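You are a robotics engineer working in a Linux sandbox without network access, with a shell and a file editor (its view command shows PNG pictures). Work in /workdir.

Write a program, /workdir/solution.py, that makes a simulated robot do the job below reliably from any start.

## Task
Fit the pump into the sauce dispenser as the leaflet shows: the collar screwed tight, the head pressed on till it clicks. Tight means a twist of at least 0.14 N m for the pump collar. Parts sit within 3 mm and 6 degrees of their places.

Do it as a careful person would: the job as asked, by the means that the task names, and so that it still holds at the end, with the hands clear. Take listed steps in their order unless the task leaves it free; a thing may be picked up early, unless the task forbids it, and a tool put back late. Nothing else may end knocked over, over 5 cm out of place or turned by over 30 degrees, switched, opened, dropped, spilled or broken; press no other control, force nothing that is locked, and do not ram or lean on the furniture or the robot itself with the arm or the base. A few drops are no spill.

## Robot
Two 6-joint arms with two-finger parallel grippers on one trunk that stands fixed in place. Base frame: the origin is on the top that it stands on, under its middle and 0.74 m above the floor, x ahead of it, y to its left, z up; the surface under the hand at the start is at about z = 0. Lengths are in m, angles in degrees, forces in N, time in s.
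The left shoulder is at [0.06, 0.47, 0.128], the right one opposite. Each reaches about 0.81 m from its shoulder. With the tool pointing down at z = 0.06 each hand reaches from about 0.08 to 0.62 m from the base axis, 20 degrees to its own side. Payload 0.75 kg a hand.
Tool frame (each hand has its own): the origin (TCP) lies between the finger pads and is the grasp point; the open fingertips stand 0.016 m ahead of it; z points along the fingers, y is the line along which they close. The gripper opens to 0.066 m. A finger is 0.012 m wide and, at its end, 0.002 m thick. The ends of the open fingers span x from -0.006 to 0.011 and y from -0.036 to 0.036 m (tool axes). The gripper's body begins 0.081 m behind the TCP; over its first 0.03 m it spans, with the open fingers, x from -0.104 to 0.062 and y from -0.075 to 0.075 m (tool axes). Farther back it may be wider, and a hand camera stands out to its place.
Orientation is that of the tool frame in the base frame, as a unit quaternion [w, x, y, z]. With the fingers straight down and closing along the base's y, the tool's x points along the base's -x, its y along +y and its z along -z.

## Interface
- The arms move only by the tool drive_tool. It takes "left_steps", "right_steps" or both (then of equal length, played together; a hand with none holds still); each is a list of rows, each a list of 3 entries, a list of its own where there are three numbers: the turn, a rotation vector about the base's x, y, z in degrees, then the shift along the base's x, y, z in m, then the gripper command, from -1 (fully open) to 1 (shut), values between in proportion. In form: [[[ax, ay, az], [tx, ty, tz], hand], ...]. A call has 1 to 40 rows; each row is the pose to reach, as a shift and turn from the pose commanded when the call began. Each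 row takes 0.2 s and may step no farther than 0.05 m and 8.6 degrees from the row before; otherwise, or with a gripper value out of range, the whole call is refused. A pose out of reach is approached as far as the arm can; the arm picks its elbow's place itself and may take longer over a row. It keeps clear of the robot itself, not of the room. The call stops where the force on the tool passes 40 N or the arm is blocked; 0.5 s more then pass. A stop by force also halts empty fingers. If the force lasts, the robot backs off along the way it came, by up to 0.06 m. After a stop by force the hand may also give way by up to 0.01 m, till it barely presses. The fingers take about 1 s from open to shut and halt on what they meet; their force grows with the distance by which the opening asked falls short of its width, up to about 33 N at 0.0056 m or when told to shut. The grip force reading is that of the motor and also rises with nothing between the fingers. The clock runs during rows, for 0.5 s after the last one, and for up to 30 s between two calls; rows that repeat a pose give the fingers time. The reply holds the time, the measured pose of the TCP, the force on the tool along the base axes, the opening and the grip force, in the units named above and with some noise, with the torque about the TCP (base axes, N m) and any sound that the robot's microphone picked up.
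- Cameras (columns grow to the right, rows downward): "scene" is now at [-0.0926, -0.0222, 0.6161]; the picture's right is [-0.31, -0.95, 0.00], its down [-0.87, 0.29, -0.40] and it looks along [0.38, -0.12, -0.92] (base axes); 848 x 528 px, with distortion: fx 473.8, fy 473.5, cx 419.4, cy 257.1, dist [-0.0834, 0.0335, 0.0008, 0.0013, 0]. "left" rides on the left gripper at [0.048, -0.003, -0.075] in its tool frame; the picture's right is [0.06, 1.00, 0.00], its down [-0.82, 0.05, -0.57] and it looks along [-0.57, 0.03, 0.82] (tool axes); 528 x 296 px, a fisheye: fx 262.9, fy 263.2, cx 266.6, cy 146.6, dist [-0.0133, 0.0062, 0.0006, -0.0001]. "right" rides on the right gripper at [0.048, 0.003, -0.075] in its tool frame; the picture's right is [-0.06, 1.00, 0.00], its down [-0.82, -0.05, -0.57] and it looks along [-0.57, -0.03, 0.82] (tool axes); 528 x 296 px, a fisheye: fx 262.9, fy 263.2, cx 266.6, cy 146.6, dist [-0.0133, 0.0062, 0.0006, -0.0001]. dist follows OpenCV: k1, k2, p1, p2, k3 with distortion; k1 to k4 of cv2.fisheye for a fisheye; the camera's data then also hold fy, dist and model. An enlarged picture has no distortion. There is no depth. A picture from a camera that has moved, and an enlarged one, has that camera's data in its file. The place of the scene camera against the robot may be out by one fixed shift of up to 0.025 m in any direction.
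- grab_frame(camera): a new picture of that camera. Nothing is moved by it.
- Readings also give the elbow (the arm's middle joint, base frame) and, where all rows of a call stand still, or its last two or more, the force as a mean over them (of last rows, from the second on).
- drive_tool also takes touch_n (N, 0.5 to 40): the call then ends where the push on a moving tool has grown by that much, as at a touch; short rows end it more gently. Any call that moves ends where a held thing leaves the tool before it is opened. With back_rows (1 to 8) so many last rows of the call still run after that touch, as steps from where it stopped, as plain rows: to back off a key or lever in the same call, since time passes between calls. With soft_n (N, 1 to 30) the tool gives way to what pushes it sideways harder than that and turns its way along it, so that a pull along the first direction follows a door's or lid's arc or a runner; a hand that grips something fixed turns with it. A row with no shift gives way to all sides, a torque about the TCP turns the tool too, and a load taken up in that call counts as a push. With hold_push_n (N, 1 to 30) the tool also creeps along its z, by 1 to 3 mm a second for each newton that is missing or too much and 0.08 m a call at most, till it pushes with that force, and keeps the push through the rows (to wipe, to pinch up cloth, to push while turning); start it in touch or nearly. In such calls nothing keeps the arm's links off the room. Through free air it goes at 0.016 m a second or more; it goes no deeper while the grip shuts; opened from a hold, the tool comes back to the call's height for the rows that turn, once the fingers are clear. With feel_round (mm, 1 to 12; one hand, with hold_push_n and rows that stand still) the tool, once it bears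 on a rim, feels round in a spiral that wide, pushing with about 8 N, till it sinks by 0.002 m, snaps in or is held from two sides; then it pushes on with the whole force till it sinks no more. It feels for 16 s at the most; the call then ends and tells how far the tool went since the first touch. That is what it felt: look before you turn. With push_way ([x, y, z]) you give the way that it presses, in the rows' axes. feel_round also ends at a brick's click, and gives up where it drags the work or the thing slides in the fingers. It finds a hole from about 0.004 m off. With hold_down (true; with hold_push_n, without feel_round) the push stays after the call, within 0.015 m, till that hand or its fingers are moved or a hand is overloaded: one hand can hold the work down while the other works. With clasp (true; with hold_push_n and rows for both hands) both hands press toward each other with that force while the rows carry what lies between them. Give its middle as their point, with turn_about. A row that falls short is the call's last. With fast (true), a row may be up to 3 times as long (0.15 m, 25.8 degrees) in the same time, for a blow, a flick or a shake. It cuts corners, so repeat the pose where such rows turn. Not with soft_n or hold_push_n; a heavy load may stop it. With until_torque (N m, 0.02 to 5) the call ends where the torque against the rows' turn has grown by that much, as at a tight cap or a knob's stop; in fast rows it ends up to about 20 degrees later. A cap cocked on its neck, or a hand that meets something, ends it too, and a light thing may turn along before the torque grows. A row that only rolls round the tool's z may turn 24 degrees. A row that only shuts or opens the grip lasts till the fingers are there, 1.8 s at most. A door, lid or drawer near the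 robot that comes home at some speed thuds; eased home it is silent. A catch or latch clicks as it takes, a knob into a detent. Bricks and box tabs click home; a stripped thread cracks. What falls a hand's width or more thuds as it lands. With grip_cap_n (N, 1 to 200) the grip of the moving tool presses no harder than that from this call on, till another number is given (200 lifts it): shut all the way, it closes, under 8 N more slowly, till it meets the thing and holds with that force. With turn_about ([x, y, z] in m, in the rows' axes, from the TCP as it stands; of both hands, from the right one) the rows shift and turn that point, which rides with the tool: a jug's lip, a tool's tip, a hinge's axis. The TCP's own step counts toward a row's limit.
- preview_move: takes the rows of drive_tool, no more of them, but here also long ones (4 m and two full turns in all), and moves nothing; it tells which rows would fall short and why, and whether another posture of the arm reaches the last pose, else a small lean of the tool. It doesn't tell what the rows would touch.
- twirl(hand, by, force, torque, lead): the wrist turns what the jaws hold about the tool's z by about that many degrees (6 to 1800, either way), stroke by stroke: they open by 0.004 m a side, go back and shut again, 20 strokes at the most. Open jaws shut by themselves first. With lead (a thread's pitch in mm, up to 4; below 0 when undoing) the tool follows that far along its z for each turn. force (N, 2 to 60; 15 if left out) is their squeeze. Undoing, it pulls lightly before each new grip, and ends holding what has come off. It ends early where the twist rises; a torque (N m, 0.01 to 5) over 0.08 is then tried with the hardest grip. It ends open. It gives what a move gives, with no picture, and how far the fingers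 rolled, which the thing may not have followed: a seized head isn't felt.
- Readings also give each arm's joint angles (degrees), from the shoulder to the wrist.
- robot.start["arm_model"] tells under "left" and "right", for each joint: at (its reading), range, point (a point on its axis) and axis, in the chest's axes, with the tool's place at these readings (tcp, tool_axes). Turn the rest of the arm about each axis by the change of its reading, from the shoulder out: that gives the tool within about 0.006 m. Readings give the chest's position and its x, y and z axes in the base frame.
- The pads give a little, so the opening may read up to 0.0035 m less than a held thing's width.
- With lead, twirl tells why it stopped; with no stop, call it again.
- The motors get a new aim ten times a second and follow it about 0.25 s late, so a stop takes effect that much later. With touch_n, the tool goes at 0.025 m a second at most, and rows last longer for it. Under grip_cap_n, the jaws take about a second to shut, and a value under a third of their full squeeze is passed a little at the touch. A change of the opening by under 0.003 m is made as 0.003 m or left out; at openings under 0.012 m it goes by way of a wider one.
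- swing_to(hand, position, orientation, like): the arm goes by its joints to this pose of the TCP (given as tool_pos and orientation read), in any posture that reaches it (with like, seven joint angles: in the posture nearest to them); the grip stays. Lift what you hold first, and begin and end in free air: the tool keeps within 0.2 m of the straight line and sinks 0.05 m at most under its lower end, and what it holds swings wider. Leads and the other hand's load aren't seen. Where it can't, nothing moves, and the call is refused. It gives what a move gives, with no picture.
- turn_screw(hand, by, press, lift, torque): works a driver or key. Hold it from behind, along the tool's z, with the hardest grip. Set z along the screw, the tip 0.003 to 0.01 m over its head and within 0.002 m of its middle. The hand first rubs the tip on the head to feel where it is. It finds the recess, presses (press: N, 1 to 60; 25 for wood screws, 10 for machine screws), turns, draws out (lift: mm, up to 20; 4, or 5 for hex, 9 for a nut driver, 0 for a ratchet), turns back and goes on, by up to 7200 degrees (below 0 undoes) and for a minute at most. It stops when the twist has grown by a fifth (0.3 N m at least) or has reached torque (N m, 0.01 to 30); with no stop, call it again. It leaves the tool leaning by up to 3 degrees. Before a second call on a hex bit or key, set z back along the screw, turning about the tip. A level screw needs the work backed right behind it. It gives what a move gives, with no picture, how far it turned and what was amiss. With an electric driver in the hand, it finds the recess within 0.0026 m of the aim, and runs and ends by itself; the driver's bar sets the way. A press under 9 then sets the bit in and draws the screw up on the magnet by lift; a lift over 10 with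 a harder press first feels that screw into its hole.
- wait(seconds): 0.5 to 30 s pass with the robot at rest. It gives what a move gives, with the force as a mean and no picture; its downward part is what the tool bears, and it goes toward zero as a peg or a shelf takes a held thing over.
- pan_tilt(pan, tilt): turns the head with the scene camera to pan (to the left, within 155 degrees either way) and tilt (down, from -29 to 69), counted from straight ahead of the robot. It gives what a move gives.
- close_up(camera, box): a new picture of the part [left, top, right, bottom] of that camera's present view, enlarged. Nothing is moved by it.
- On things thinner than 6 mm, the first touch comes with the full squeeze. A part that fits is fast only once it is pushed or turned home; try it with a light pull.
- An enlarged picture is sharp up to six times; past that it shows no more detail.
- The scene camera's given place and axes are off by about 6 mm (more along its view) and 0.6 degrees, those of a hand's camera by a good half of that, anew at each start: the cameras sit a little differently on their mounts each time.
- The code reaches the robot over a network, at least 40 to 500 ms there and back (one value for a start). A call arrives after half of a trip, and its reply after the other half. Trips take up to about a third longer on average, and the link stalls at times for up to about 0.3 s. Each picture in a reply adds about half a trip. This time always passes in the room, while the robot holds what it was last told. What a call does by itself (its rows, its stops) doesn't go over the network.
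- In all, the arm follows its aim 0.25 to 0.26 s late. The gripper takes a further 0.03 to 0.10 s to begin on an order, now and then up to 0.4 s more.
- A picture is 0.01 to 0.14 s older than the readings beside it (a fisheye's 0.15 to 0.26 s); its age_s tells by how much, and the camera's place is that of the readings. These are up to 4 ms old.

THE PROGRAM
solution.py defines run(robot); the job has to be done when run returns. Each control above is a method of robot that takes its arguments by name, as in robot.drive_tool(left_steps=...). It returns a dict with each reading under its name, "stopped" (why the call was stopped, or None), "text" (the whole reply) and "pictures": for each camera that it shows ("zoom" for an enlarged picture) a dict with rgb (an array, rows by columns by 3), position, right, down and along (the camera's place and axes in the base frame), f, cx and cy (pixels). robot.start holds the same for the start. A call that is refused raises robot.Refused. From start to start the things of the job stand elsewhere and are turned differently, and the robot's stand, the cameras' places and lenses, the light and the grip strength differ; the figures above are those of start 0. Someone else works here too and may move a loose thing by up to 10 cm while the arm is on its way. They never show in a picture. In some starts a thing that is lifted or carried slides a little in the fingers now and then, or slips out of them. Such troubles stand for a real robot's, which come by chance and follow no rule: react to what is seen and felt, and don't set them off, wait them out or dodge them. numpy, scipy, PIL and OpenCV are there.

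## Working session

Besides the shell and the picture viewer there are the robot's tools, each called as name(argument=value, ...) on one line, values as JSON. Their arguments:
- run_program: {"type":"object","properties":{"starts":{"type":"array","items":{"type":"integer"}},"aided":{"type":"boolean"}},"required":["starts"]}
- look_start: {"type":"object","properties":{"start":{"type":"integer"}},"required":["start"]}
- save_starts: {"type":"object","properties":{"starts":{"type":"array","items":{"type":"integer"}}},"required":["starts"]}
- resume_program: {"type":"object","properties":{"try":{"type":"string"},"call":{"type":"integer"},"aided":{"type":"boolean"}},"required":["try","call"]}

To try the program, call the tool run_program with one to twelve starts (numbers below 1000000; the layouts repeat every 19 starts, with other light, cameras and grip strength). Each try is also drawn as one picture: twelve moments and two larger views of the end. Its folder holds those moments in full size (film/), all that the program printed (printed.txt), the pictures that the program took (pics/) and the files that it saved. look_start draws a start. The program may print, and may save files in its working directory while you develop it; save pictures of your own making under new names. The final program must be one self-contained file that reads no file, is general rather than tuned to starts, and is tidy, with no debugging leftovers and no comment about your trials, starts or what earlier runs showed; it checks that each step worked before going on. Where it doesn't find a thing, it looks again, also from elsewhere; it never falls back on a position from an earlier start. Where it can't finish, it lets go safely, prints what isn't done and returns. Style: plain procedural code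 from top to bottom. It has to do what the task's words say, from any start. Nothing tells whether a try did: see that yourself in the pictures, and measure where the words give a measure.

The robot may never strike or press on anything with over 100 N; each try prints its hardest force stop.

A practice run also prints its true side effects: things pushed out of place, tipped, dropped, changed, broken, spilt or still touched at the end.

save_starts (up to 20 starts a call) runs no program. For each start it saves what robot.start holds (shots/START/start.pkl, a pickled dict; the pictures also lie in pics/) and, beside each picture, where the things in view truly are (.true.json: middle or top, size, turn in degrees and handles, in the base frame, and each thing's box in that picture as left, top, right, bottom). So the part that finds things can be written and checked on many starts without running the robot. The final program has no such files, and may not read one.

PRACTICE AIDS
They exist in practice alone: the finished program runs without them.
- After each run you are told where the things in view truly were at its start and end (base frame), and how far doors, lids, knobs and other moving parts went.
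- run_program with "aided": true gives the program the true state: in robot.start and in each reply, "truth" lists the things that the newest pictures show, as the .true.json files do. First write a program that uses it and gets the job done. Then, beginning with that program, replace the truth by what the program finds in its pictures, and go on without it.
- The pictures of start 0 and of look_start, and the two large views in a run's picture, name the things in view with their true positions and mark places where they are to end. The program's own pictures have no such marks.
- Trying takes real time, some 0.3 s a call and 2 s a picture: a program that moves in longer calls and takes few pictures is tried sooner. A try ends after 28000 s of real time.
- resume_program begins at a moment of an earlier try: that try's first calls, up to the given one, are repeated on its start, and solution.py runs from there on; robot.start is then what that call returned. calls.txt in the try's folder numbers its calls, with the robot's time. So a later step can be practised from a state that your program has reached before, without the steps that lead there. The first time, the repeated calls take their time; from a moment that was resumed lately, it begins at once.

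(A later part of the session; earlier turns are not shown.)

run_program(starts=[69,70,71,72,73,74,75,58,61,63,64,65])

```text
start 69: the program ran to its end; ended at 493 s after 358 calls; force stops 0; side effects: none; picture: runs/037_start69/film.png
truly, at the start (base frame, m): sauce dispenser middle [0.157, -0.085, 0.06], turned 86.0 degrees; pump barrel middle [0.059, 0.182, 0.056], turned -16.0 degrees; pump spring middle [0.229, 0.122, 0.046], turned -69.0 degrees; pump plunger middle [0.25, 0.066, 0.055], turned -69.0 degrees; pump collar middle [0.077, -0.329, 0.019], turned -62.0 degrees; pump head middle [0.212, -0.21, 0.012], turned -82.0 degrees; pump leaflet middle [0.436, 0.181, 0.133], turned -91.0 degrees
truly, at the end (base frame, m): sauce dispenser middle [0.157, -0.085, 0.06], turned 86.0 degrees; pump spring middle [0.157, -0.084, 0.096], turned -73.0 degrees; pump plunger middle [0.157, -0.085, 0.145], turned -80.0 degrees; pump collar middle [0.157, -0.085, 0.125], turned -89.0 degrees; pump head middle [0.184, -0.086, 0.177], turned 88.0 degrees; pump leaflet middle [0.436, 0.181, 0.133], turned -91.0 degrees
The pump is fitted: the collar is tight and the head has clicked on.

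start 70: the program ran to its end; ended at 549 s after 382 calls; force stops 0; side effects: none; picture: runs/037_start70/film.png
truly, at the start (base frame, m): sauce dispenser middle [0.396, -0.06, 0.06], turned -170.0 degrees; pump barrel middle [0.223, -0.021, 0.056], turned -135.0 degrees; pump spring middle [0.347, 0.192, 0.046], turned -68.0 degrees; pump plunger middle [0.369, 0.136, 0.055], turned -68.0 degrees; pump collar middle [0.533, -0.12, 0.019], turned 170.0 degrees; pump head middle [0.245, -0.405, 0.012], turned -56.0 degrees; pump parts block middle [0.347, 0.192, 0.018], turned -68.0 degrees; pump leaflet middle [0.577, 0.265, 0.133], turned -91.0 degrees
truly, at the end (base frame, m): sauce dispenser middle [0.396, -0.06, 0.06], turned -170.0 degrees; pump barrel middle [0.396, -0.06, 0.084], turned -169.0 degrees; pump spring middle [0.394, -0.059, 0.096], turned -122.0 degrees; pump plunger middle [0.396, -0.06, 0.145], turned -109.0 degrees; pump collar middle [0.396, -0.06, 0.125], turned 116.0 degrees; pump head middle [0.39, -0.033, 0.176], turned -169.0 degrees; pump leaflet middle [0.577, 0.265, 0.133], turned -91.0 degrees; pump parts block middle [0.346, 0.192, 0.018], turned -68.0 degrees
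The pump is fitted: the collar is tight and the head has clicked on.

start 71: the program ran to its end; ended at 218 s after 211 calls; force stops 0; side effects: none; picture: runs/037_start71/film.png
truly, at the start (base frame, m): sauce dispenser middle [0.354, -0.116, 0.06], turned 165.0 degrees; pump barrel middle [0.179, 0.088, 0.056], turned 138.0 degrees; pump spring middle [0.424, 0.136, 0.046], turned -70.0 degrees; pump plunger middle [0.445, 0.079, 0.055], turned -70.0 degrees; pump collar middle [0.16, -0.19, 0.019], turned 34.0 degrees; pump head middle [0.459, -0.338, 0.012], turned 154.0 degrees; pump parts block middle [0.424, 0.136, 0.018], turned -70.0 degrees; pump leaflet middle [0.661, 0.126, 0.133], turned -90.0 degrees
truly, at the end (base frame, m): sauce dispenser middle [0.354, -0.116, 0.06], turned 165.0 degrees; pump barrel middle [0.354, -0.116, 0.084], turned 124.0 degrees; pump spring middle [0.328, -0.082, 0.112], turned -136.0 degrees; pump plunger middle [0.445, 0.08, 0.055], turned -70.0 degrees; pump collar middle [0.16, -0.19, 0.019], turned 34.0 degrees; pump head middle [0.459, -0.338, 0.012], turned 154.0 degrees
Trouble: the part has slipped out of the fingers.
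Trouble: neither hand can take the spring.
Trouble: neither hand can take the spring.
Trouble: neither hand can take the spring.
Trouble: neither hand can take the spring.
Trouble: neither hand can take the spring.
Not done: putting the spring in, putting the plunger in, putting the collar on, screwing the collar tight, pressing the head on.

start 72: the program ran to its end; ended at 514 s after 399 calls; force stops 0; side effects: none; picture: runs/037_start72/film.png
truly, at the start (base frame, m): sauce dispenser middle [0.237, -0.032, 0.06], turned -92.0 degrees; pump barrel middle [0.214, 0.144, 0.056], turned -131.0 degrees; pump spring middle [0.304, 0.164, 0.046], turned -98.0 degrees; pump plunger middle [0.295, 0.105, 0.055], turned -98.0 degrees; pump collar middle [0.393, -0.117, 0.019], turned -156.0 degrees; pump head middle [0.381, -0.299, 0.012], turned -126.0 degrees; pump leaflet middle [0.488, 0.195, 0.133], turned -93.0 degrees; pump parts block middle [0.304, 0.164, 0.018], turned -98.0 degrees
truly, at the end (base frame, m): sauce dispenser middle [0.237, -0.032, 0.06], turned -92.0 degrees; pump barrel middle [0.237, -0.032, 0.084], turned -153.0 degrees; pump spring middle [0.237, -0.031, 0.096], turned -99.0 degrees; pump plunger middle [0.237, -0.032, 0.145], turned -122.0 degrees; pump collar middle [0.237, -0.032, 0.125], turned 175.0 degrees; pump head middle [0.209, -0.032, 0.177], turned -91.0 degrees; pump leaflet middle [0.488, 0.195, 0.133], turned -93.0 degrees
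The pump is fitted: the collar is tight and the head has clicked on.

start 73: the program ran to its end; ended at 601 s after 372 calls; force stops 0; side effects: none; picture: runs/037_start73/film.png
truly, at the start (base frame, m): sauce dispenser middle [0.23, -0.032, 0.06], turned -122.0 degrees; pump barrel middle [0.328, 0.263, 0.056], turned 105.0 degrees; pump spring middle [0.248, 0.191, 0.046], turned -87.0 degrees; pump plunger middle [0.25, 0.131, 0.055], turned -87.0 degrees; pump collar middle [0.328, -0.2, 0.019], turned 166.0 degrees; pump head middle [0.174, -0.347, 0.012], turned 140.0 degrees; pump parts block middle [0.248, 0.191, 0.018], turned -87.0 degrees; pump leaflet middle [0.525, 0.25, 0.133], turned -81.0 degrees
truly, at the end (base frame, m): sauce dispenser middle [0.23, -0.032, 0.06], turned -122.0 degrees; pump barrel middle [0.23, -0.033, 0.084], turned 88.0 degrees; pump spring middle [0.23, -0.032, 0.096], turned -69.0 degrees; pump plunger middle [0.23, -0.033, 0.145], turned -105.0 degrees; pump collar middle [0.23, -0.032, 0.125], turned 155.0 degrees; pump head middle [0.206, -0.018, 0.177], turned -121.0 degrees; pump leaflet middle [0.525, 0.25, 0.133], turned -81.0 degrees; pump parts block middle [0.247, 0.192, 0.018], turned -88.0 degrees
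The pump is fitted: the collar is tight and the head has clicked on.

start 74: the program ran to its end; ended at 514 s after 391 calls; force stops 0; side effects: none; picture: runs/037_start74/film.png
truly, at the start (base frame, m): sauce dispenser middle [0.273, -0.053, 0.06], turned 76.0 degrees; pump barrel middle [0.26, 0.201, 0.056], turned 154.0 degrees; pump spring middle [0.132, 0.172, 0.046], turned -59.0 degrees; pump plunger middle [0.163, 0.121, 0.055], turned -59.0 degrees; pump collar middle [0.078, -0.145, 0.019], turned -14.0 degrees; pump head middle [0.268, -0.263, 0.012], turned -28.0 degrees; pump leaflet middle [0.467, 0.26, 0.133], turned -86.0 degrees; pump parts block middle [0.132, 0.172, 0.018], turned -59.0 degrees
truly, at the end (base frame, m): sauce dispenser middle [0.273, -0.053, 0.06], turned 76.0 degrees; pump barrel middle [0.273, -0.053, 0.084], turned 157.0 degrees; pump spring middle [0.273, -0.052, 0.096], turned -91.0 degrees; pump plunger middle [0.273, -0.053, 0.145], turned -73.0 degrees; pump collar middle [0.273, -0.053, 0.125], turned -27.0 degrees; pump head middle [0.3, -0.061, 0.177], turned 75.0 degrees; pump leaflet middle [0.467, 0.26, 0.133], turned -86.0 degrees
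The pump is fitted: the collar is tight and the head has clicked on.

start 75: the program ran to its end; ended at 469 s after 332 calls; force stops 0; side effects: none; picture: runs/037_start75/film.png
truly, at the start (base frame, m): sauce dispenser middle [0.175, 0.034, 0.06], turned -92.0 degrees; pump barrel middle [0.265, 0.351, 0.056], turned 136.0 degrees; pump spring middle [0.297, 0.25, 0.046], turned -99.0 degrees; pump plunger middle [0.287, 0.191, 0.055], turned -99.0 degrees; pump collar middle [0.198, -0.098, 0.019], turned 88.0 degrees; pump head middle [0.421, -0.204, 0.012], turned 21.0 degrees; pump leaflet middle [0.477, 0.264, 0.133], turned -95.0 degrees; pump parts block middle [0.297, 0.25, 0.018], turned -99.0 degrees
truly, at the end (base frame, m): sauce dispenser middle [0.175, 0.034, 0.06], turned -92.0 degrees; pump barrel middle [0.174, 0.033, 0.084], turned 90.0 degrees; pump spring middle [0.174, 0.032, 0.096], turned -117.0 degrees; pump plunger middle [0.174, 0.033, 0.145], turned -138.0 degrees; pump collar middle [0.175, 0.034, 0.125], turned 61.0 degrees; pump head middle [0.147, 0.034, 0.177], turned -91.0 degrees; pump leaflet middle [0.477, 0.264, 0.133], turned -95.0 degrees; pump parts block middle [0.297, 0.25, 0.018], turned -99.0 degrees
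The pump is fitted: the collar is tight and the head has clicked on.

start 58: the program ran to its end; ended at 481 s after 379 calls; force stops 0; side effects: none; picture: runs/037_start58/film.png
truly, at the start (base frame, m): sauce dispenser middle [0.321, 0.011, 0.06], turned -87.0 degrees; pump barrel middle [0.391, 0.254, 0.056], turned 174.0 degrees; pump spring middle [0.335, 0.194, 0.046], turned -105.0 degrees; pump plunger middle [0.32, 0.136, 0.055], turned -105.0 degrees; pump collar middle [0.197, -0.374, 0.019], turned 153.0 degrees; pump head middle [0.304, -0.121, 0.012], turned -43.0 degrees; pump parts block middle [0.335, 0.194, 0.018], turned -105.0 degrees; pump leaflet middle [0.601, 0.182, 0.133], turned -90.0 degrees
truly, at the end (base frame, m): sauce dispenser middle [0.321, 0.011, 0.06], turned -87.0 degrees; pump barrel middle [0.321, 0.01, 0.084], turned 147.0 degrees; pump spring middle [0.323, 0.01, 0.096], turned -134.0 degrees; pump plunger middle [0.321, 0.011, 0.145], turned -103.0 degrees; pump collar middle [0.321, 0.011, 0.125], turned -48.0 degrees; pump head middle [0.294, 0.009, 0.177], turned -85.0 degrees; pump parts block middle [0.336, 0.194, 0.018], turned -105.0 degrees
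The pump is fitted: the collar is tight and the head has clicked on.

start 61: the program ran to its end; ended at 532 s after 362 calls; force stops 0; side effects: none; picture: runs/037_start61/film.png
truly, at the start (base frame, m): sauce dispenser middle [0.322, -0.124, 0.06], turned -54.0 degrees; pump barrel middle [0.147, -0.048, 0.056], turned -130.0 degrees; pump spring middle [0.292, 0.213, 0.046], turned -84.0 degrees; pump plunger middle [0.299, 0.153, 0.055], turned -84.0 degrees; pump collar middle [0.163, -0.137, 0.019], turned 80.0 degrees; pump head middle [0.349, -0.313, 0.012], turned 90.0 degrees; pump leaflet middle [0.517, 0.218, 0.133], turned -90.0 degrees; pump parts block middle [0.292, 0.213, 0.018], turned -84.0 degrees
truly, at the end (base frame, m): sauce dispenser middle [0.322, -0.124, 0.06], turned -54.0 degrees; pump barrel middle [0.322, -0.124, 0.084], turned -153.0 degrees; pump spring middle [0.322, -0.122, 0.096], turned -58.0 degrees; pump plunger middle [0.322, -0.124, 0.145], turned -98.0 degrees; pump collar middle [0.322, -0.124, 0.125], turned 95.0 degrees; pump head middle [0.299, -0.139, 0.178], turned -56.0 degrees; pump parts block middle [0.292, 0.213, 0.018], turned -84.0 degrees; pump leaflet middle [0.517, 0.218, 0.133], turned -90.0 degrees
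The pump is fitted: the collar is tight and the head has clicked on.

start 63: the program ran to its end; ended at 593 s after 364 calls; force stops 0; side effects: none; picture: runs/037_start63/film.png
truly, at the start (base frame, m): sauce dispenser middle [0.147, -0.078, 0.06], turned 164.0 degrees; pump barrel middle [0.151, 0.108, 0.056], turned 114.0 degrees; pump spring middle [0.074, 0.164, 0.046], turned -91.0 degrees; pump plunger middle [0.073, 0.104, 0.055], turned -91.0 degrees; pump collar middle [0.236, -0.221, 0.019], turned 71.0 degrees; pump head middle [0.03, -0.247, 0.012], turned -139.0 degrees; pump leaflet middle [0.387, 0.207, 0.133], turned -89.0 degrees; pump parts block middle [0.074, 0.164, 0.018], turned -91.0 degrees
truly, at the end (base frame, m): sauce dispenser middle [0.147, -0.078, 0.06], turned 164.0 degrees; pump barrel middle [0.147, -0.079, 0.084], turned 118.0 degrees; pump spring middle [0.147, -0.08, 0.096], turned -85.0 degrees; pump plunger middle [0.146, -0.079, 0.145], turned -84.0 degrees; pump collar middle [0.147, -0.078, 0.125], turned 29.0 degrees; pump head middle [0.154, -0.052, 0.176], turned 164.0 degrees; pump leaflet middle [0.387, 0.207, 0.133], turned -89.0 degrees
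The pump is fitted: the collar is tight and the head has clicked on.

start 64: the program ran to its end; ended at 505 s after 363 calls; force stops 0; side effects: none; picture: runs/037_start64/film.png
truly, at the start (base frame, m): sauce dispenser middle [0.367, 0.036, 0.06], turned -7.0 degrees; pump barrel middle [0.187, 0.454, 0.056], turned -32.0 degrees; pump spring middle [0.298, 0.238, 0.046], turned -93.0 degrees; pump plunger middle [0.295, 0.178, 0.055], turned -93.0 degrees; pump collar middle [0.536, -0.205, 0.019], turned -54.0 degrees; pump head middle [0.273, -0.135, 0.012], turned -119.0 degrees; pump parts block middle [0.298, 0.238, 0.018], turned -93.0 degrees; pump leaflet middle [0.58, 0.299, 0.133], turned -84.0 degrees
truly, at the end (base frame, m): sauce dispenser middle [0.365, 0.035, 0.06], turned -8.0 degrees; pump barrel middle [0.365, 0.035, 0.084], turned 156.0 degrees; pump spring middle [0.365, 0.036, 0.096], turned -90.0 degrees; pump plunger middle [0.364, 0.035, 0.145], turned -113.0 degrees; pump collar middle [0.365, 0.035, 0.125], turned -2.0 degrees; pump head middle [0.361, 0.007, 0.177], turned -8.0 degrees; pump parts block middle [0.297, 0.239, 0.018], turned -93.0 degrees; pump leaflet middle [0.58, 0.299, 0.133], turned -84.0 degrees
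The pump is fitted: the collar is tight and the head has clicked on.

start 65: the program ran to its end; ended at 621 s after 426 calls; force stops 0; side effects: none; picture: runs/037_start65/film.png
truly, at the start (base frame, m): sauce dispenser middle [0.355, 0.019, 0.06], turned 6.0 degrees; pump barrel middle [0.378, 0.216, 0.056], turned 52.0 degrees; pump spring middle [0.189, 0.153, 0.046], turned -80.0 degrees; pump plunger middle [0.199, 0.094, 0.055], turned -80.0 degrees; pump collar middle [0.236, -0.172, 0.019], turned -11.0 degrees; pump head middle [0.512, -0.186, 0.012], turned 76.0 degrees; pump parts block middle [0.189, 0.153, 0.018], turned -80.0 degrees; pump leaflet middle [0.556, 0.186, 0.133], turned -95.0 degrees
truly, at the end (base frame, m): sauce dispenser middle [0.355, 0.019, 0.06], turned 6.0 degrees; pump barrel middle [0.355, 0.019, 0.084], turned 44.0 degrees; pump spring middle [0.354, 0.017, 0.096], turned -107.0 degrees; pump plunger middle [0.355, 0.018, 0.145], turned -99.0 degrees; pump collar middle [0.355, 0.019, 0.125], turned -39.0 degrees; pump head middle [0.356, -0.009, 0.177], turned 3.0 degrees
The pump is fitted: the collar is tight and the head has clicked on.
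```

```bash
cd /workdir && ls && wc -l src/*.py && ls runs | tail -30
```

```text
bak
build.sh
dev
pics
runs
shots
solution.py
src
start0
  213 src/a_base.py
  222 src/b_vision.py
  302 src/c_arm.py
  198 src/d_search.py
  134 src/e_plan.py
  366 src/f_steps.py
   75 src/g_run.py
   79 src/z_debug.py
 1589 total
031_start39
031_start43
032_start57
032_start58
032_start59
032_start60
032_start61
032_start62
032_start63
032_start64
032_start65
032_start66
032_start67
032_start68
033_start64
034_start64
035_start64
036_start64
037_start58
037_start61
037_start63
037_start64
037_start65
037_start69
037_start70
037_start71
037_start72
037_start73
037_start74
037_start75
```

```bash
cd /workdir && cat src/a_base.py src/b_vision.py
```

```text
"""Fit the pump into the sauce dispenser: barrel, spring, plunger, collar, head.

The things are found with the scene camera and measured by fitting the edges of
their shapes to enlarged pictures. Each part is taken and set in under the eye
of the hand's camera, which sees the part and its seat in the same picture, so
that the errors of the arm's readings cancel.

Poses are 4 x 4 matrices in metres; shapes are in millimetres, z up from the foot.
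"""
from itertools import product

import cv2
import numpy as np
from scipy.spatial.transform import Rotation

MM = 0.001
HANDS = ("left", "right")
UP = np.array([0.0, 0.0, 1.0])
inv = np.linalg.inv
norm = np.linalg.norm

now = {}       # the robot, its last reply, what the hands do and hold, the corrections of readings
things = {}    # name -> pose, for everything that stands free in the room
fitted = {}    # name -> pose on the dispenser, for the parts that are in
held = {}      # of the part in a hand: its name, the hand, and its pose in the tool frame


def need(condition, trouble):
    if not condition:
        raise RuntimeError(trouble)


# ---------------------------------------------------------------- geometry

def unit(v):
    return v / (norm(v, axis=-1, keepdims=True) + 1e-12)


def frame(position=(0, 0, 0), rotation=np.eye(3)):
    T = np.eye(4)
    T[:3, :3], T[:3, 3] = rotation, position
    return T


def turn(vector):
    return Rotation.from_rotvec(vector, degrees=True).as_matrix()


def rotvec(rotation):
    return Rotation.from_matrix(rotation).as_rotvec(degrees=True)


def rz(angle):
    c, s = np.cos(np.radians(angle)), np.sin(np.radians(angle))
    return np.array([[c, -s, 0], [s, c, 0], [0, 0, 1]])


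def ry(angle):
    c, s = np.cos(np.radians(angle)), np.sin(np.radians(angle))
    return np.array([[c, 0, s], [0, 1, 0], [-s, 0, c]])


def spin(angle):
    return frame(rotation=rz(angle))


def rise(height):
    return frame(UP * height)


def apply(T, points):
    return np.asarray(points) @ T[:3, :3].T + T[:3, 3]


def bearing(vector):
    return np.degrees(np.arctan2(vector[1], vector[0]))


def wrap(angle):
    return (angle + 180) % 360 - 180


def angle_between(a, b):
    return np.degrees(np.arccos(np.clip(unit(a) @ unit(b), -1, 1)))


def with_axis(T, axis):
    """The pose T, tipped the shortest way till its z lies along axis."""
    return frame(T[:3, 3], turn(unit(np.cross(T[:3, 2], axis)) * angle_between(T[:3, 2], axis)) @ T[:3, :3])


# ------------------------------------------------------------------ shapes
# rings (radius, z), lines (from, to) and rods (from, to, radius) give edges, sampled every
# step; tubes (bore, radius, foot, top) and hulls (half-spaces) are the solid; grain is the
# finest detail that the shape is true to.

def hull(*planes):
    planes = np.array(planes, float)
    return planes / norm(planes[:, :3], axis=1, keepdims=True)


def box(low, high):
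    return hull(*np.column_stack([np.vstack([np.eye(3), -np.eye(3)]), np.r_[high, np.negative(low)]]))


def polygon(*corners):
    return list(zip(corners, corners[1:] + corners[:1]))


def rectangle(x, y, z):
    return polygon((-x, -y, z), (x, -y, z), (x, y, z), (-x, y, z))


def fingers(width):
    """The two fingers and the gripper's body, in the tool frame."""
    y = width / MM / 2
    lines, hulls = [], [box((-50, -75, -200), (40, 75, -81))]
    for s in (1, -1):
        lines += [((8.2, s * y, 15.8), end) for end in ((-2.1, s * y, 15.8), (13.8, s * (y + 10.3), -10))]
        lines += [((-2.1, s * y, 15.8), (-10.9, s * (y + 1.5), -20))]
        hulls.append(hull((0, -s, 0, -y - 0.5), (0, s, 0.5, y + 11.5), (0, s, 0, y + 42), (1, 0, 0.21, 12.3),
                          (-1, 0, 0.24, 6.5), (0, 0, 1, 16.5), (0, 0, -1, 81)))
    return dict(step=0.5, lines=lines, hulls=hulls)


SHAPES = {
    "dispenser": dict(step=2, lines=rectangle(62, 75, 102), rings=[(22, 102), (22, 118.8), (16.7, 120)],
                      tubes=[(15.5, 22, 102, 118.8)], hulls=[box((-62, -75, 0), (62, 75, 102))]),
    "block": dict(step=3, lines=rectangle(95, 32, 36), hulls=[box((-95, -32, 0), (95, 32, 36))]),
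    "leaflet": dict(step=8, grain=1.5,
                    lines=[((x, -93, 2), (x, 53, 265)) for x in (-211, -101, -1, 100, 210)]
                    + [((-210, y, z), (210, y, z)) for y, z in ((-93, 2), (-25, 124), (53, 265))],
                    hulls=[hull((0, -263, 146, 24751), (1, 0, 0, 210), (-1, 0, 0, 211), (0, 1, 0, 97),
                                (0, 0, 1, 265), (0, 0, -1, 0))]),
    "barrel": dict(step=1.2, rings=[(6, 0), (14.75, 43.8), (20, 92), (20, 95), (16, 112), (13, 112), (11.5, 110.6)],
                   tubes=[(0, 6, 0, 40), (0, 14.75, 43.8, 48), (11.5, 14.75, 48, 92), (11.5, 20, 92, 95),
                          (11.5, 16, 95, 111.9)]),
    "spring": dict(step=1, grain=0.35, rings=[(9.6, 0.9), (9.6, 38.9), (8.2, 38.2)], tubes=[(8, 9.85, 2, 38)]),
    "plunger": dict(step=0.7, rings=[(11.1, 1), (11.1, 14.2), (11.1, 16.1), (11.1, 21), (6.5, 48.5), (4.5, 56.8),
                                     (3.3, 58)],
                    tubes=[(0, 11.1, 1, 21), (0, 6.5, 21, 48.5), (0, 4.5, 48.5, 56.8)]),
    "collar": dict(step=1.2, rings=[(25.7, 0), (26.3, 36.75), (25.15, 38), (7, 38)],
                   tubes=[(22.5, 25.7, 0, 4), (22.5, 26.5, 4, 33), (7, 26.3, 33, 36.75), (7, 25.15, 36.75, 38)]),
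    "head": dict(step=1, rings=[(17, 0), (17, 21.4), (14.5, 24)], rods=[((0, -20, 15.8), (0, -58, 12.6), 4.5)],
                 tubes=[(0, 17, 0, 21.4), (0, 14.5, 21.4, 24)], hulls=[box((-3, -72, 9), (3, 0, 17))]),
}


def distance_to(shape, points):
    """A lower bound on the distance (mm) from points to a shape's solid."""
    found = [(points @ h[:, :3].T - h[:, 3]).max(1) for h in shape.get("hulls", ())]
    for _, radius, foot, top in shape.get("tubes", ()):
        side = norm(points[:, :2], axis=1) - radius
        end = np.maximum(foot - points[:, 2], points[:, 2] - top)
        found.append(np.minimum(np.maximum(side, end), 0) + np.hypot(np.maximum(side, 0), np.maximum(end, 0)))
    return np.min(found, axis=0)


def hidden(shape, points, eye):
    """Which points the shape's solid hides from the eye."""
    ray = eye - points
    ray = np.where(np.abs(ray) < 1e-9, 1e-9, ray)
    skin = 0.15
    out = np.zeros(len(points), bool)
    for bore, radius, foot, top in shape.get("tubes", ()):
        ends = np.clip(np.sort((np.array([foot + skin, top - skin]) - points[:, 2:]) / ray[:, 2:]), 0, 1)
        nearest = np.clip(-(points[:, :2] * ray[:, :2]).sum(1) / (ray[:, :2] ** 2).sum(1), *ends.T)
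        r = [norm(points[:, :2] + t[:, None] * ray[:, :2], axis=1) for t in (nearest, *ends.T)]
        out |= (ends[:, 1] > ends[:, 0]) & (r[0] < radius - skin) & (np.maximum(r[1], r[2]) > bore + skin)
    for h in shape.get("hulls", ()):
        rate = ray @ h[:, :3].T + 1e-12
        t = (h[:, 3] - skin - points @ h[:, :3].T) / rate
        out |= np.where(rate < 0, t, 0).max(1).clip(0) < np.where(rate > 0, t, 1).min(1).clip(None, 1)
    return out


def curves(shape, eye):
    """Points and tangents along the edges and limbs of a shape, as seen from the eye."""
    step, points, tangents = shape["step"], [], []
    for radius, z in shape.get("rings", ()):
        a = np.linspace(0, 2 * np.pi, int(2 * np.pi * radius / step) + 6, endpoint=False)
        points.append(np.column_stack([radius * np.cos(a), radius * np.sin(a), np.full(len(a), z)]))
        tangents.append(np.column_stack([-np.sin(a), np.cos(a), 0 * a]))
    lines = [np.array(line, float) for line in shape.get("lines", ())]
    rods = [((0, 0, foot), (0, 0, top), radius) for _, radius, foot, top in shape.get("tubes", ())]
    for a, b, radius in rods + shape.get("rods", []):
        ends = np.array([a, b], float)
        along = unit(ends[1] - ends[0])
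        out = eye - ends[0] - along * ((eye - ends[0]) @ along)
        c = radius / (norm(out) + 1e-9)
        if c < 0.98:
            lines += [ends + radius * (unit(out) * c + s * np.cross(along, unit(out)) * np.sqrt(1 - c * c))
                      for s in (1, -1)]
    for a, b in lines:
        n = int(norm(b - a) / step) + 1
        points.append(a + np.outer((np.arange(n) + 0.5) / n, b - a))
        tangents.append(np.tile(unit(b - a), (n, 1)))
    return np.vstack(points), np.vstack(tangents)


def extent(model, T):
    """Points (m) that span a model: a list of (shape, pose within the model)."""
    return np.vstack([apply(T @ at, curves(shape, np.array([900.0, 0, 400]))[0] * MM) for shape, at in model])


def model_of(name):
    """A thing as a list of (shape, pose within it); the dispenser comes with the parts that show on it."""
    parts = [(SHAPES[part], at) for part, at in fitted.items() if name == "dispenser" and part != "spring"]
    return [(SHAPES[name], np.eye(4))] + parts


def placed(model, T):
    return [(shape, T @ at) for shape, at in model]


# ------------------------------------------------------------------ vision

def stated_pose(picture):
    axes = np.column_stack([picture["right"], picture["down"], picture["along"]])
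    return frame(picture["position"], Rotation.from_matrix(axes).as_matrix())


def camera_pose(camera):
    if camera == "scene":
        return now["scene_error"] @ now["scene_stated"]
    return tool_pose(camera) @ now["mount"][camera]


def frame_pixels(camera, points):
    """Where points lie in the camera's own, distorted frame, and which are inside it."""
    lens = now["robot"].start["pictures"][camera]
    c = apply(inv(camera_pose(camera)), points)
    r = norm(c[:, :2], axis=1) + 1e-9
    t = np.arctan2(r, c[:, 2])
    if lens.get("model") != "fisheye":
        t = np.tan(np.minimum(t, 1.0))
    k = lens.get("dist", (0, 0))
    pixels = c[:, :2] * (t * (1 + k[0] * t ** 2 + k[1] * t ** 4) / r)[:, None] * lens["f"] + [lens["cx"], lens["cy"]]
    size = np.array(lens["rgb"].shape[1::-1])
    return pixels, ((pixels > 0) & (pixels < size)).all(1), size


def enlarge(camera, area):
    """An enlarged picture of an area of the frame, with its gradients and the camera's pose."""
    reply = now["robot"].close_up(camera=camera, box=[int(round(v)) for v in area])
    picture = dict(reply["pictures"]["zoom"], camera=camera)
    if camera == "scene":
        now["scene_stated"] = stated_pose(picture)
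    picture["T"] = camera_pose(camera)
    return add_gradients(picture)


def whole_scene():
    return enlarge("scene", np.r_[0, 0, frame_pixels("scene", UP[None])[2]])


def add_gradients(picture):
    image = cv2.GaussianBlur(np.sqrt(picture["rgb"].astype(np.float32) / 255 + 0.01), (0, 0), 1.0)
    picture["gx"] = cv2.Sobel(image, cv2.CV_32F, 1, 0, scale=0.125)
    picture["gy"] = cv2.Sobel(image, cv2.CV_32F, 0, 1, scale=0.125)
    picture["noise"] = 2.5 * np.sqrt(np.median((picture["gx"] ** 2 + picture["gy"] ** 2).sum(2))) + 0.001
    return picture


def picture_of(camera, points, margin):
    """An enlarged picture that shows the points with a margin (m); None if they are out of view."""
    spread = np.vstack([points + margin * s * axis for axis in camera_pose(camera)[:3, :2].T for s in (1, -1)])
    pixels, inside, size = frame_pixels(camera, spread)
    if inside.mean() < 0.15:
        return None
    low, high = pixels[inside].min(0), pixels[inside].max(0)
    half = np.maximum((high - low) / 2, size / 12)
    middle = np.clip((low + high) / 2, half, size - half)
    return enlarge(camera, np.r_[middle - half, middle + half])


def project(picture, points):
    c = (points - picture["T"][:3, 3]) @ picture["T"][:3, :3]
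    return c[..., :2] / np.maximum(c[..., 2:], 1e-3) * picture["f"] + [picture["cx"], picture["cy"]]


def outline(model, T, picture, blockers=()):
    """The model's visible edge points: in the room, in the picture, and their normals there."""
    eye = picture["T"][:3, 3]
    points, tangents = [], []
    for shape, at in placed(model, T):
        p, t = curves(shape, apply(inv(at), eye) / MM)
        points.append(apply(at, p * MM))
        tangents.append(t @ at[:3, :3].T)
    points, tangents = np.vstack(points), np.vstack(tangents)
    pixels = project(picture, points)
    seen = ((pixels > 3) & (pixels < np.array(picture["rgb"].shape[1::-1]) - 4)).all(1)
    for shape, at in placed(model, T) + list(blockers):
        seen &= ~hidden(shape, apply(inv(at), points) / MM, apply(inv(at), eye) / MM)
    along = unit(project(picture, points + tangents * 1e-4) - pixels)
    return points[seen], pixels[seen], np.column_stack([-along[:, 1], along[:, 0]])[seen]


def nearest_edges(picture, pixels, normals, reach):
    """Along each normal, the offset of the best edge within reach (px), and how clear it is."""
    offsets = np.arange(-reach - 0.5, reach + 0.51, 0.5)
    along = normals[:, ::-1] * [1, -1]
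    gx = gy = 0
    for slide in (-1.5, 0, 1.5):
        at = ((pixels + slide * along)[:, None] + offsets[:, None] * normals[:, None]).astype(np.float32)
        gx = gx + cv2.remap(picture["gx"], at, None, cv2.INTER_LINEAR) / 3
        gy = gy + cv2.remap(picture["gy"], at, None, cv2.INTER_LINEAR) / 3
    across, lengthwise = (norm(gx * d[:, None, :1] + gy * d[:, None, 1:], axis=2) for d in (normals, along))
    clear = (across ** 2 - 3 * lengthwise ** 2) / (across ** 2 + lengthwise ** 2 + picture["noise"] ** 2)
    a, b, c = across[:, :-2], across[:, 1:-1], across[:, 2:]
    clear = clear[:, 1:-1].clip(0) * ((b >= a) & (b > c))
    best = np.arange(len(b)), np.argmax(clear * b ** 0.25 * np.exp(-(offsets[1:-1] / reach) ** 2), 1)
    between = np.clip(0.25 * (a - c)[best] / np.minimum((a - 2 * b + c)[best], -1e-9), -0.25, 0.25)
    return offsets[1:-1][best[1]] + between, clear[best]


def fit(model, T, picture, doubt, blockers=(), reaches=(10, 6, 4, 3, 2, 2), expected=None):
    """The pose that lays the model's edges on the picture's, and the share of them that match.

    doubt is how far the expected pose may be off: sideways and in height (mm), in tilt and in turn (degrees).
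    """
    expected = T if expected is None else expected
    prior = np.diag(np.repeat(np.r_[np.multiply(doubt[:2], MM), np.radians(doubt[2:])], [2, 1, 2, 1]) ** -2.0)
    for reach in reaches:
        points, pixels, normals = outline(model, T, picture, blockers)
        if len(points) < 20:
            return T, 0.0
        offsets, clear = nearest_edges(picture, pixels, normals, reach)
        J = np.column_stack([((project(picture, points + 1e-5 * e) - pixels) * normals).sum(1) / 1e-5
                             for e in np.eye(3)])
        J = np.hstack([J, np.cross(points - T[:3, 3], J)])
        pull = np.r_[expected[:3, 3] - T[:3, 3], np.radians(rotvec(expected[:3, :3] @ T[:3, :3].T))]
        step = np.zeros(6)
        for spread in reach / np.array([1, 2, 3, 4]):
            weight = 0.25 * clear / (1 + ((offsets - J @ step) / spread) ** 2) ** 2
            step = np.linalg.solve(J.T @ (J * weight[:, None]) + prior, J.T @ (weight * offsets) + prior @ pull)
        T = frame(T[:3, 3] + step[:3], turn(np.degrees(step[3:])) @ T[:3, :3])
    return T, float(np.mean(clear * np.exp(-(offsets - J @ step) ** 2)))


def edge_directions(picture, blur):
    """Two maps that tell how strongly, and which way, an edge runs near each pixel."""
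    if ("edges", blur) not in picture:
        gx, gy = picture["gx"], picture["gy"]
        xx, yy, xy = (gx * gx).sum(2), (gy * gy).sum(2), (gx * gy).sum(2)
        maps = np.dstack([xx - yy, 2 * xy]) / (xx + yy + 2 * picture["noise"] ** 2)[..., None]
        picture["edges", blur] = cv2.GaussianBlur(maps.astype(np.float32), (0, 0), blur)
    return picture["edges", blur]


def sweep(model, T, picture, span, blockers=(), keep=3):
    """The best few shifts of the model within span (m), as (score, pose)."""
    points, _, normals = outline(model, T, picture, blockers)
    if len(points) < 20:
        return []
    every = max(1, len(points) // 120)
    points, normals = points[::every], normals[::every]
    sight = points.mean(0) - picture["T"][:3, 3]
    pixel = norm(sight) / picture["f"]
    stride = max(1.5, span / pixel / 28)
    size = norm(points - points.mean(0), axis=1).max()
    across = np.arange(-span, span + 1e-9, stride * pixel)
    layers = int(np.clip(span / (1.5 * stride * pixel * norm(sight) / size), 1, 4))
    grid = np.stack(np.meshgrid(across, across, np.linspace(-span, span, 2 * layers + 1) * 0.7), -1).reshape(-1, 3)
    shifts = grid @ with_axis(picture["T"], sight)[:3, :3].T
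    at = project(picture, points + shifts[:, None]).astype(np.float32)
    maps = edge_directions(picture, round(stride * 0.8, 1))
    wanted = np.column_stack([normals[:, 0] ** 2 - normals[:, 1] ** 2, 2 * normals[:, 0] * normals[:, 1]])
    score = (cv2.remap(maps, at, None, cv2.INTER_NEAREST) * wanted).sum(2).mean(1)
    found = []
    for _ in range(keep):
        i = score.argmax()
        found.append((score[i], frame(shifts[i]) @ T))
        score[norm(grid[:, :2] - grid[i, :2], axis=1) < 3 * stride * pixel] = -1
    return found


def coarsened(picture, model, T):
    """The picture with no finer detail than the model is true to."""
    grain = min(shape.get("grain", 0.12) for shape, _ in model) * MM
    k = norm(T[:3, 3] - picture["T"][:3, 3]) / grain / picture["f"]
    if k > 0.9:
        return picture
    return add_gradients(dict(rgb=cv2.resize(picture["rgb"], None, fx=k, fy=k, interpolation=cv2.INTER_AREA),
                              T=picture["T"], f=picture["f"] * k,
                              cx=(picture["cx"] + 0.5) * k - 0.5, cy=(picture["cy"] + 0.5) * k - 0.5))


def match(model, T, picture, span, doubt, blockers=()):
    """Search for the model within span (m) of T, then fit it: its pose and the share of edges that match."""
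    if picture is None:
        return T, 0.0
    picture = coarsened(picture, model, T)
    starts = [T] + [start for _, start in sweep(model, T, picture, span, blockers)]
    rough = [fit(model, start, picture, doubt, blockers, (16, 10, 6, 4, 3), T) for start in starts]
    rough.append(fit(model, T, picture, doubt, blockers, (4, 3, 3)))
    return fit(model, max(rough, key=lambda r: r[1])[0], picture, doubt, blockers, (4, 3, 2, 2), T)


def in_the_way(*without):
    """All that may hide something from a camera: what stands on the table, the hands and what they hold."""
    found = furnishings(*without) + [(fingers(opening(hand)), tool_pose(hand)) for hand in HANDS]
    if held and held["name"] not in without:
        found.append((SHAPES[held["name"]], held_pose()))
    return found


def calibrate_scene():
    """Correct the place of the scene camera by where it sees the foot of its own mast."""
    model = [(dict(step=2, rings=[(50, 38)], hulls=[box((-60, -60, 0), (-30, 60, 40))]), frame([0.001, 0, 0]))]
    picture = picture_of("scene", extent(model, np.eye(4)), 0.045)
    seen, quality = match(model, np.eye(4), picture, 0.04, (25, 15, 0.01, 0.01))
    if quality > 0.45:
        now["scene_error"] = inv(seen) @ now["scene_error"]
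    return quality > 0.45


def calibrate_mount(hand):
    """Correct the place of a hand's camera by where it sees its own fingers."""
    model, T = [(dict(fingers(opening(hand)), hulls=[]), np.eye(4))], tool_pose(hand)
    picture = picture_of(hand, extent(model, T), 0.008)
    seen, quality = match(model, T, picture, 0.012, (4, 4, 0.25, 0.25))
    if quality > 0.65:
        now["mount"][hand] = inv(seen) @ picture["T"]
    return quality > 0.65


def register(hand, seen, known):
    """Correct a hand's readings, so that what it saw at one pose lies at the pose where it is known to be."""
    roll = spin(joints_now(hand)[5])
    error = roll @ inv(now["read"][hand]) @ known @ inv(seen) @ tool_pose(hand) @ inv(roll)
    if norm(error[:3, 3]) > 0.032 or norm(rotvec(error[:3, :3])) > 13:
        return False
    now["skew"][hand] = error
    return True
```

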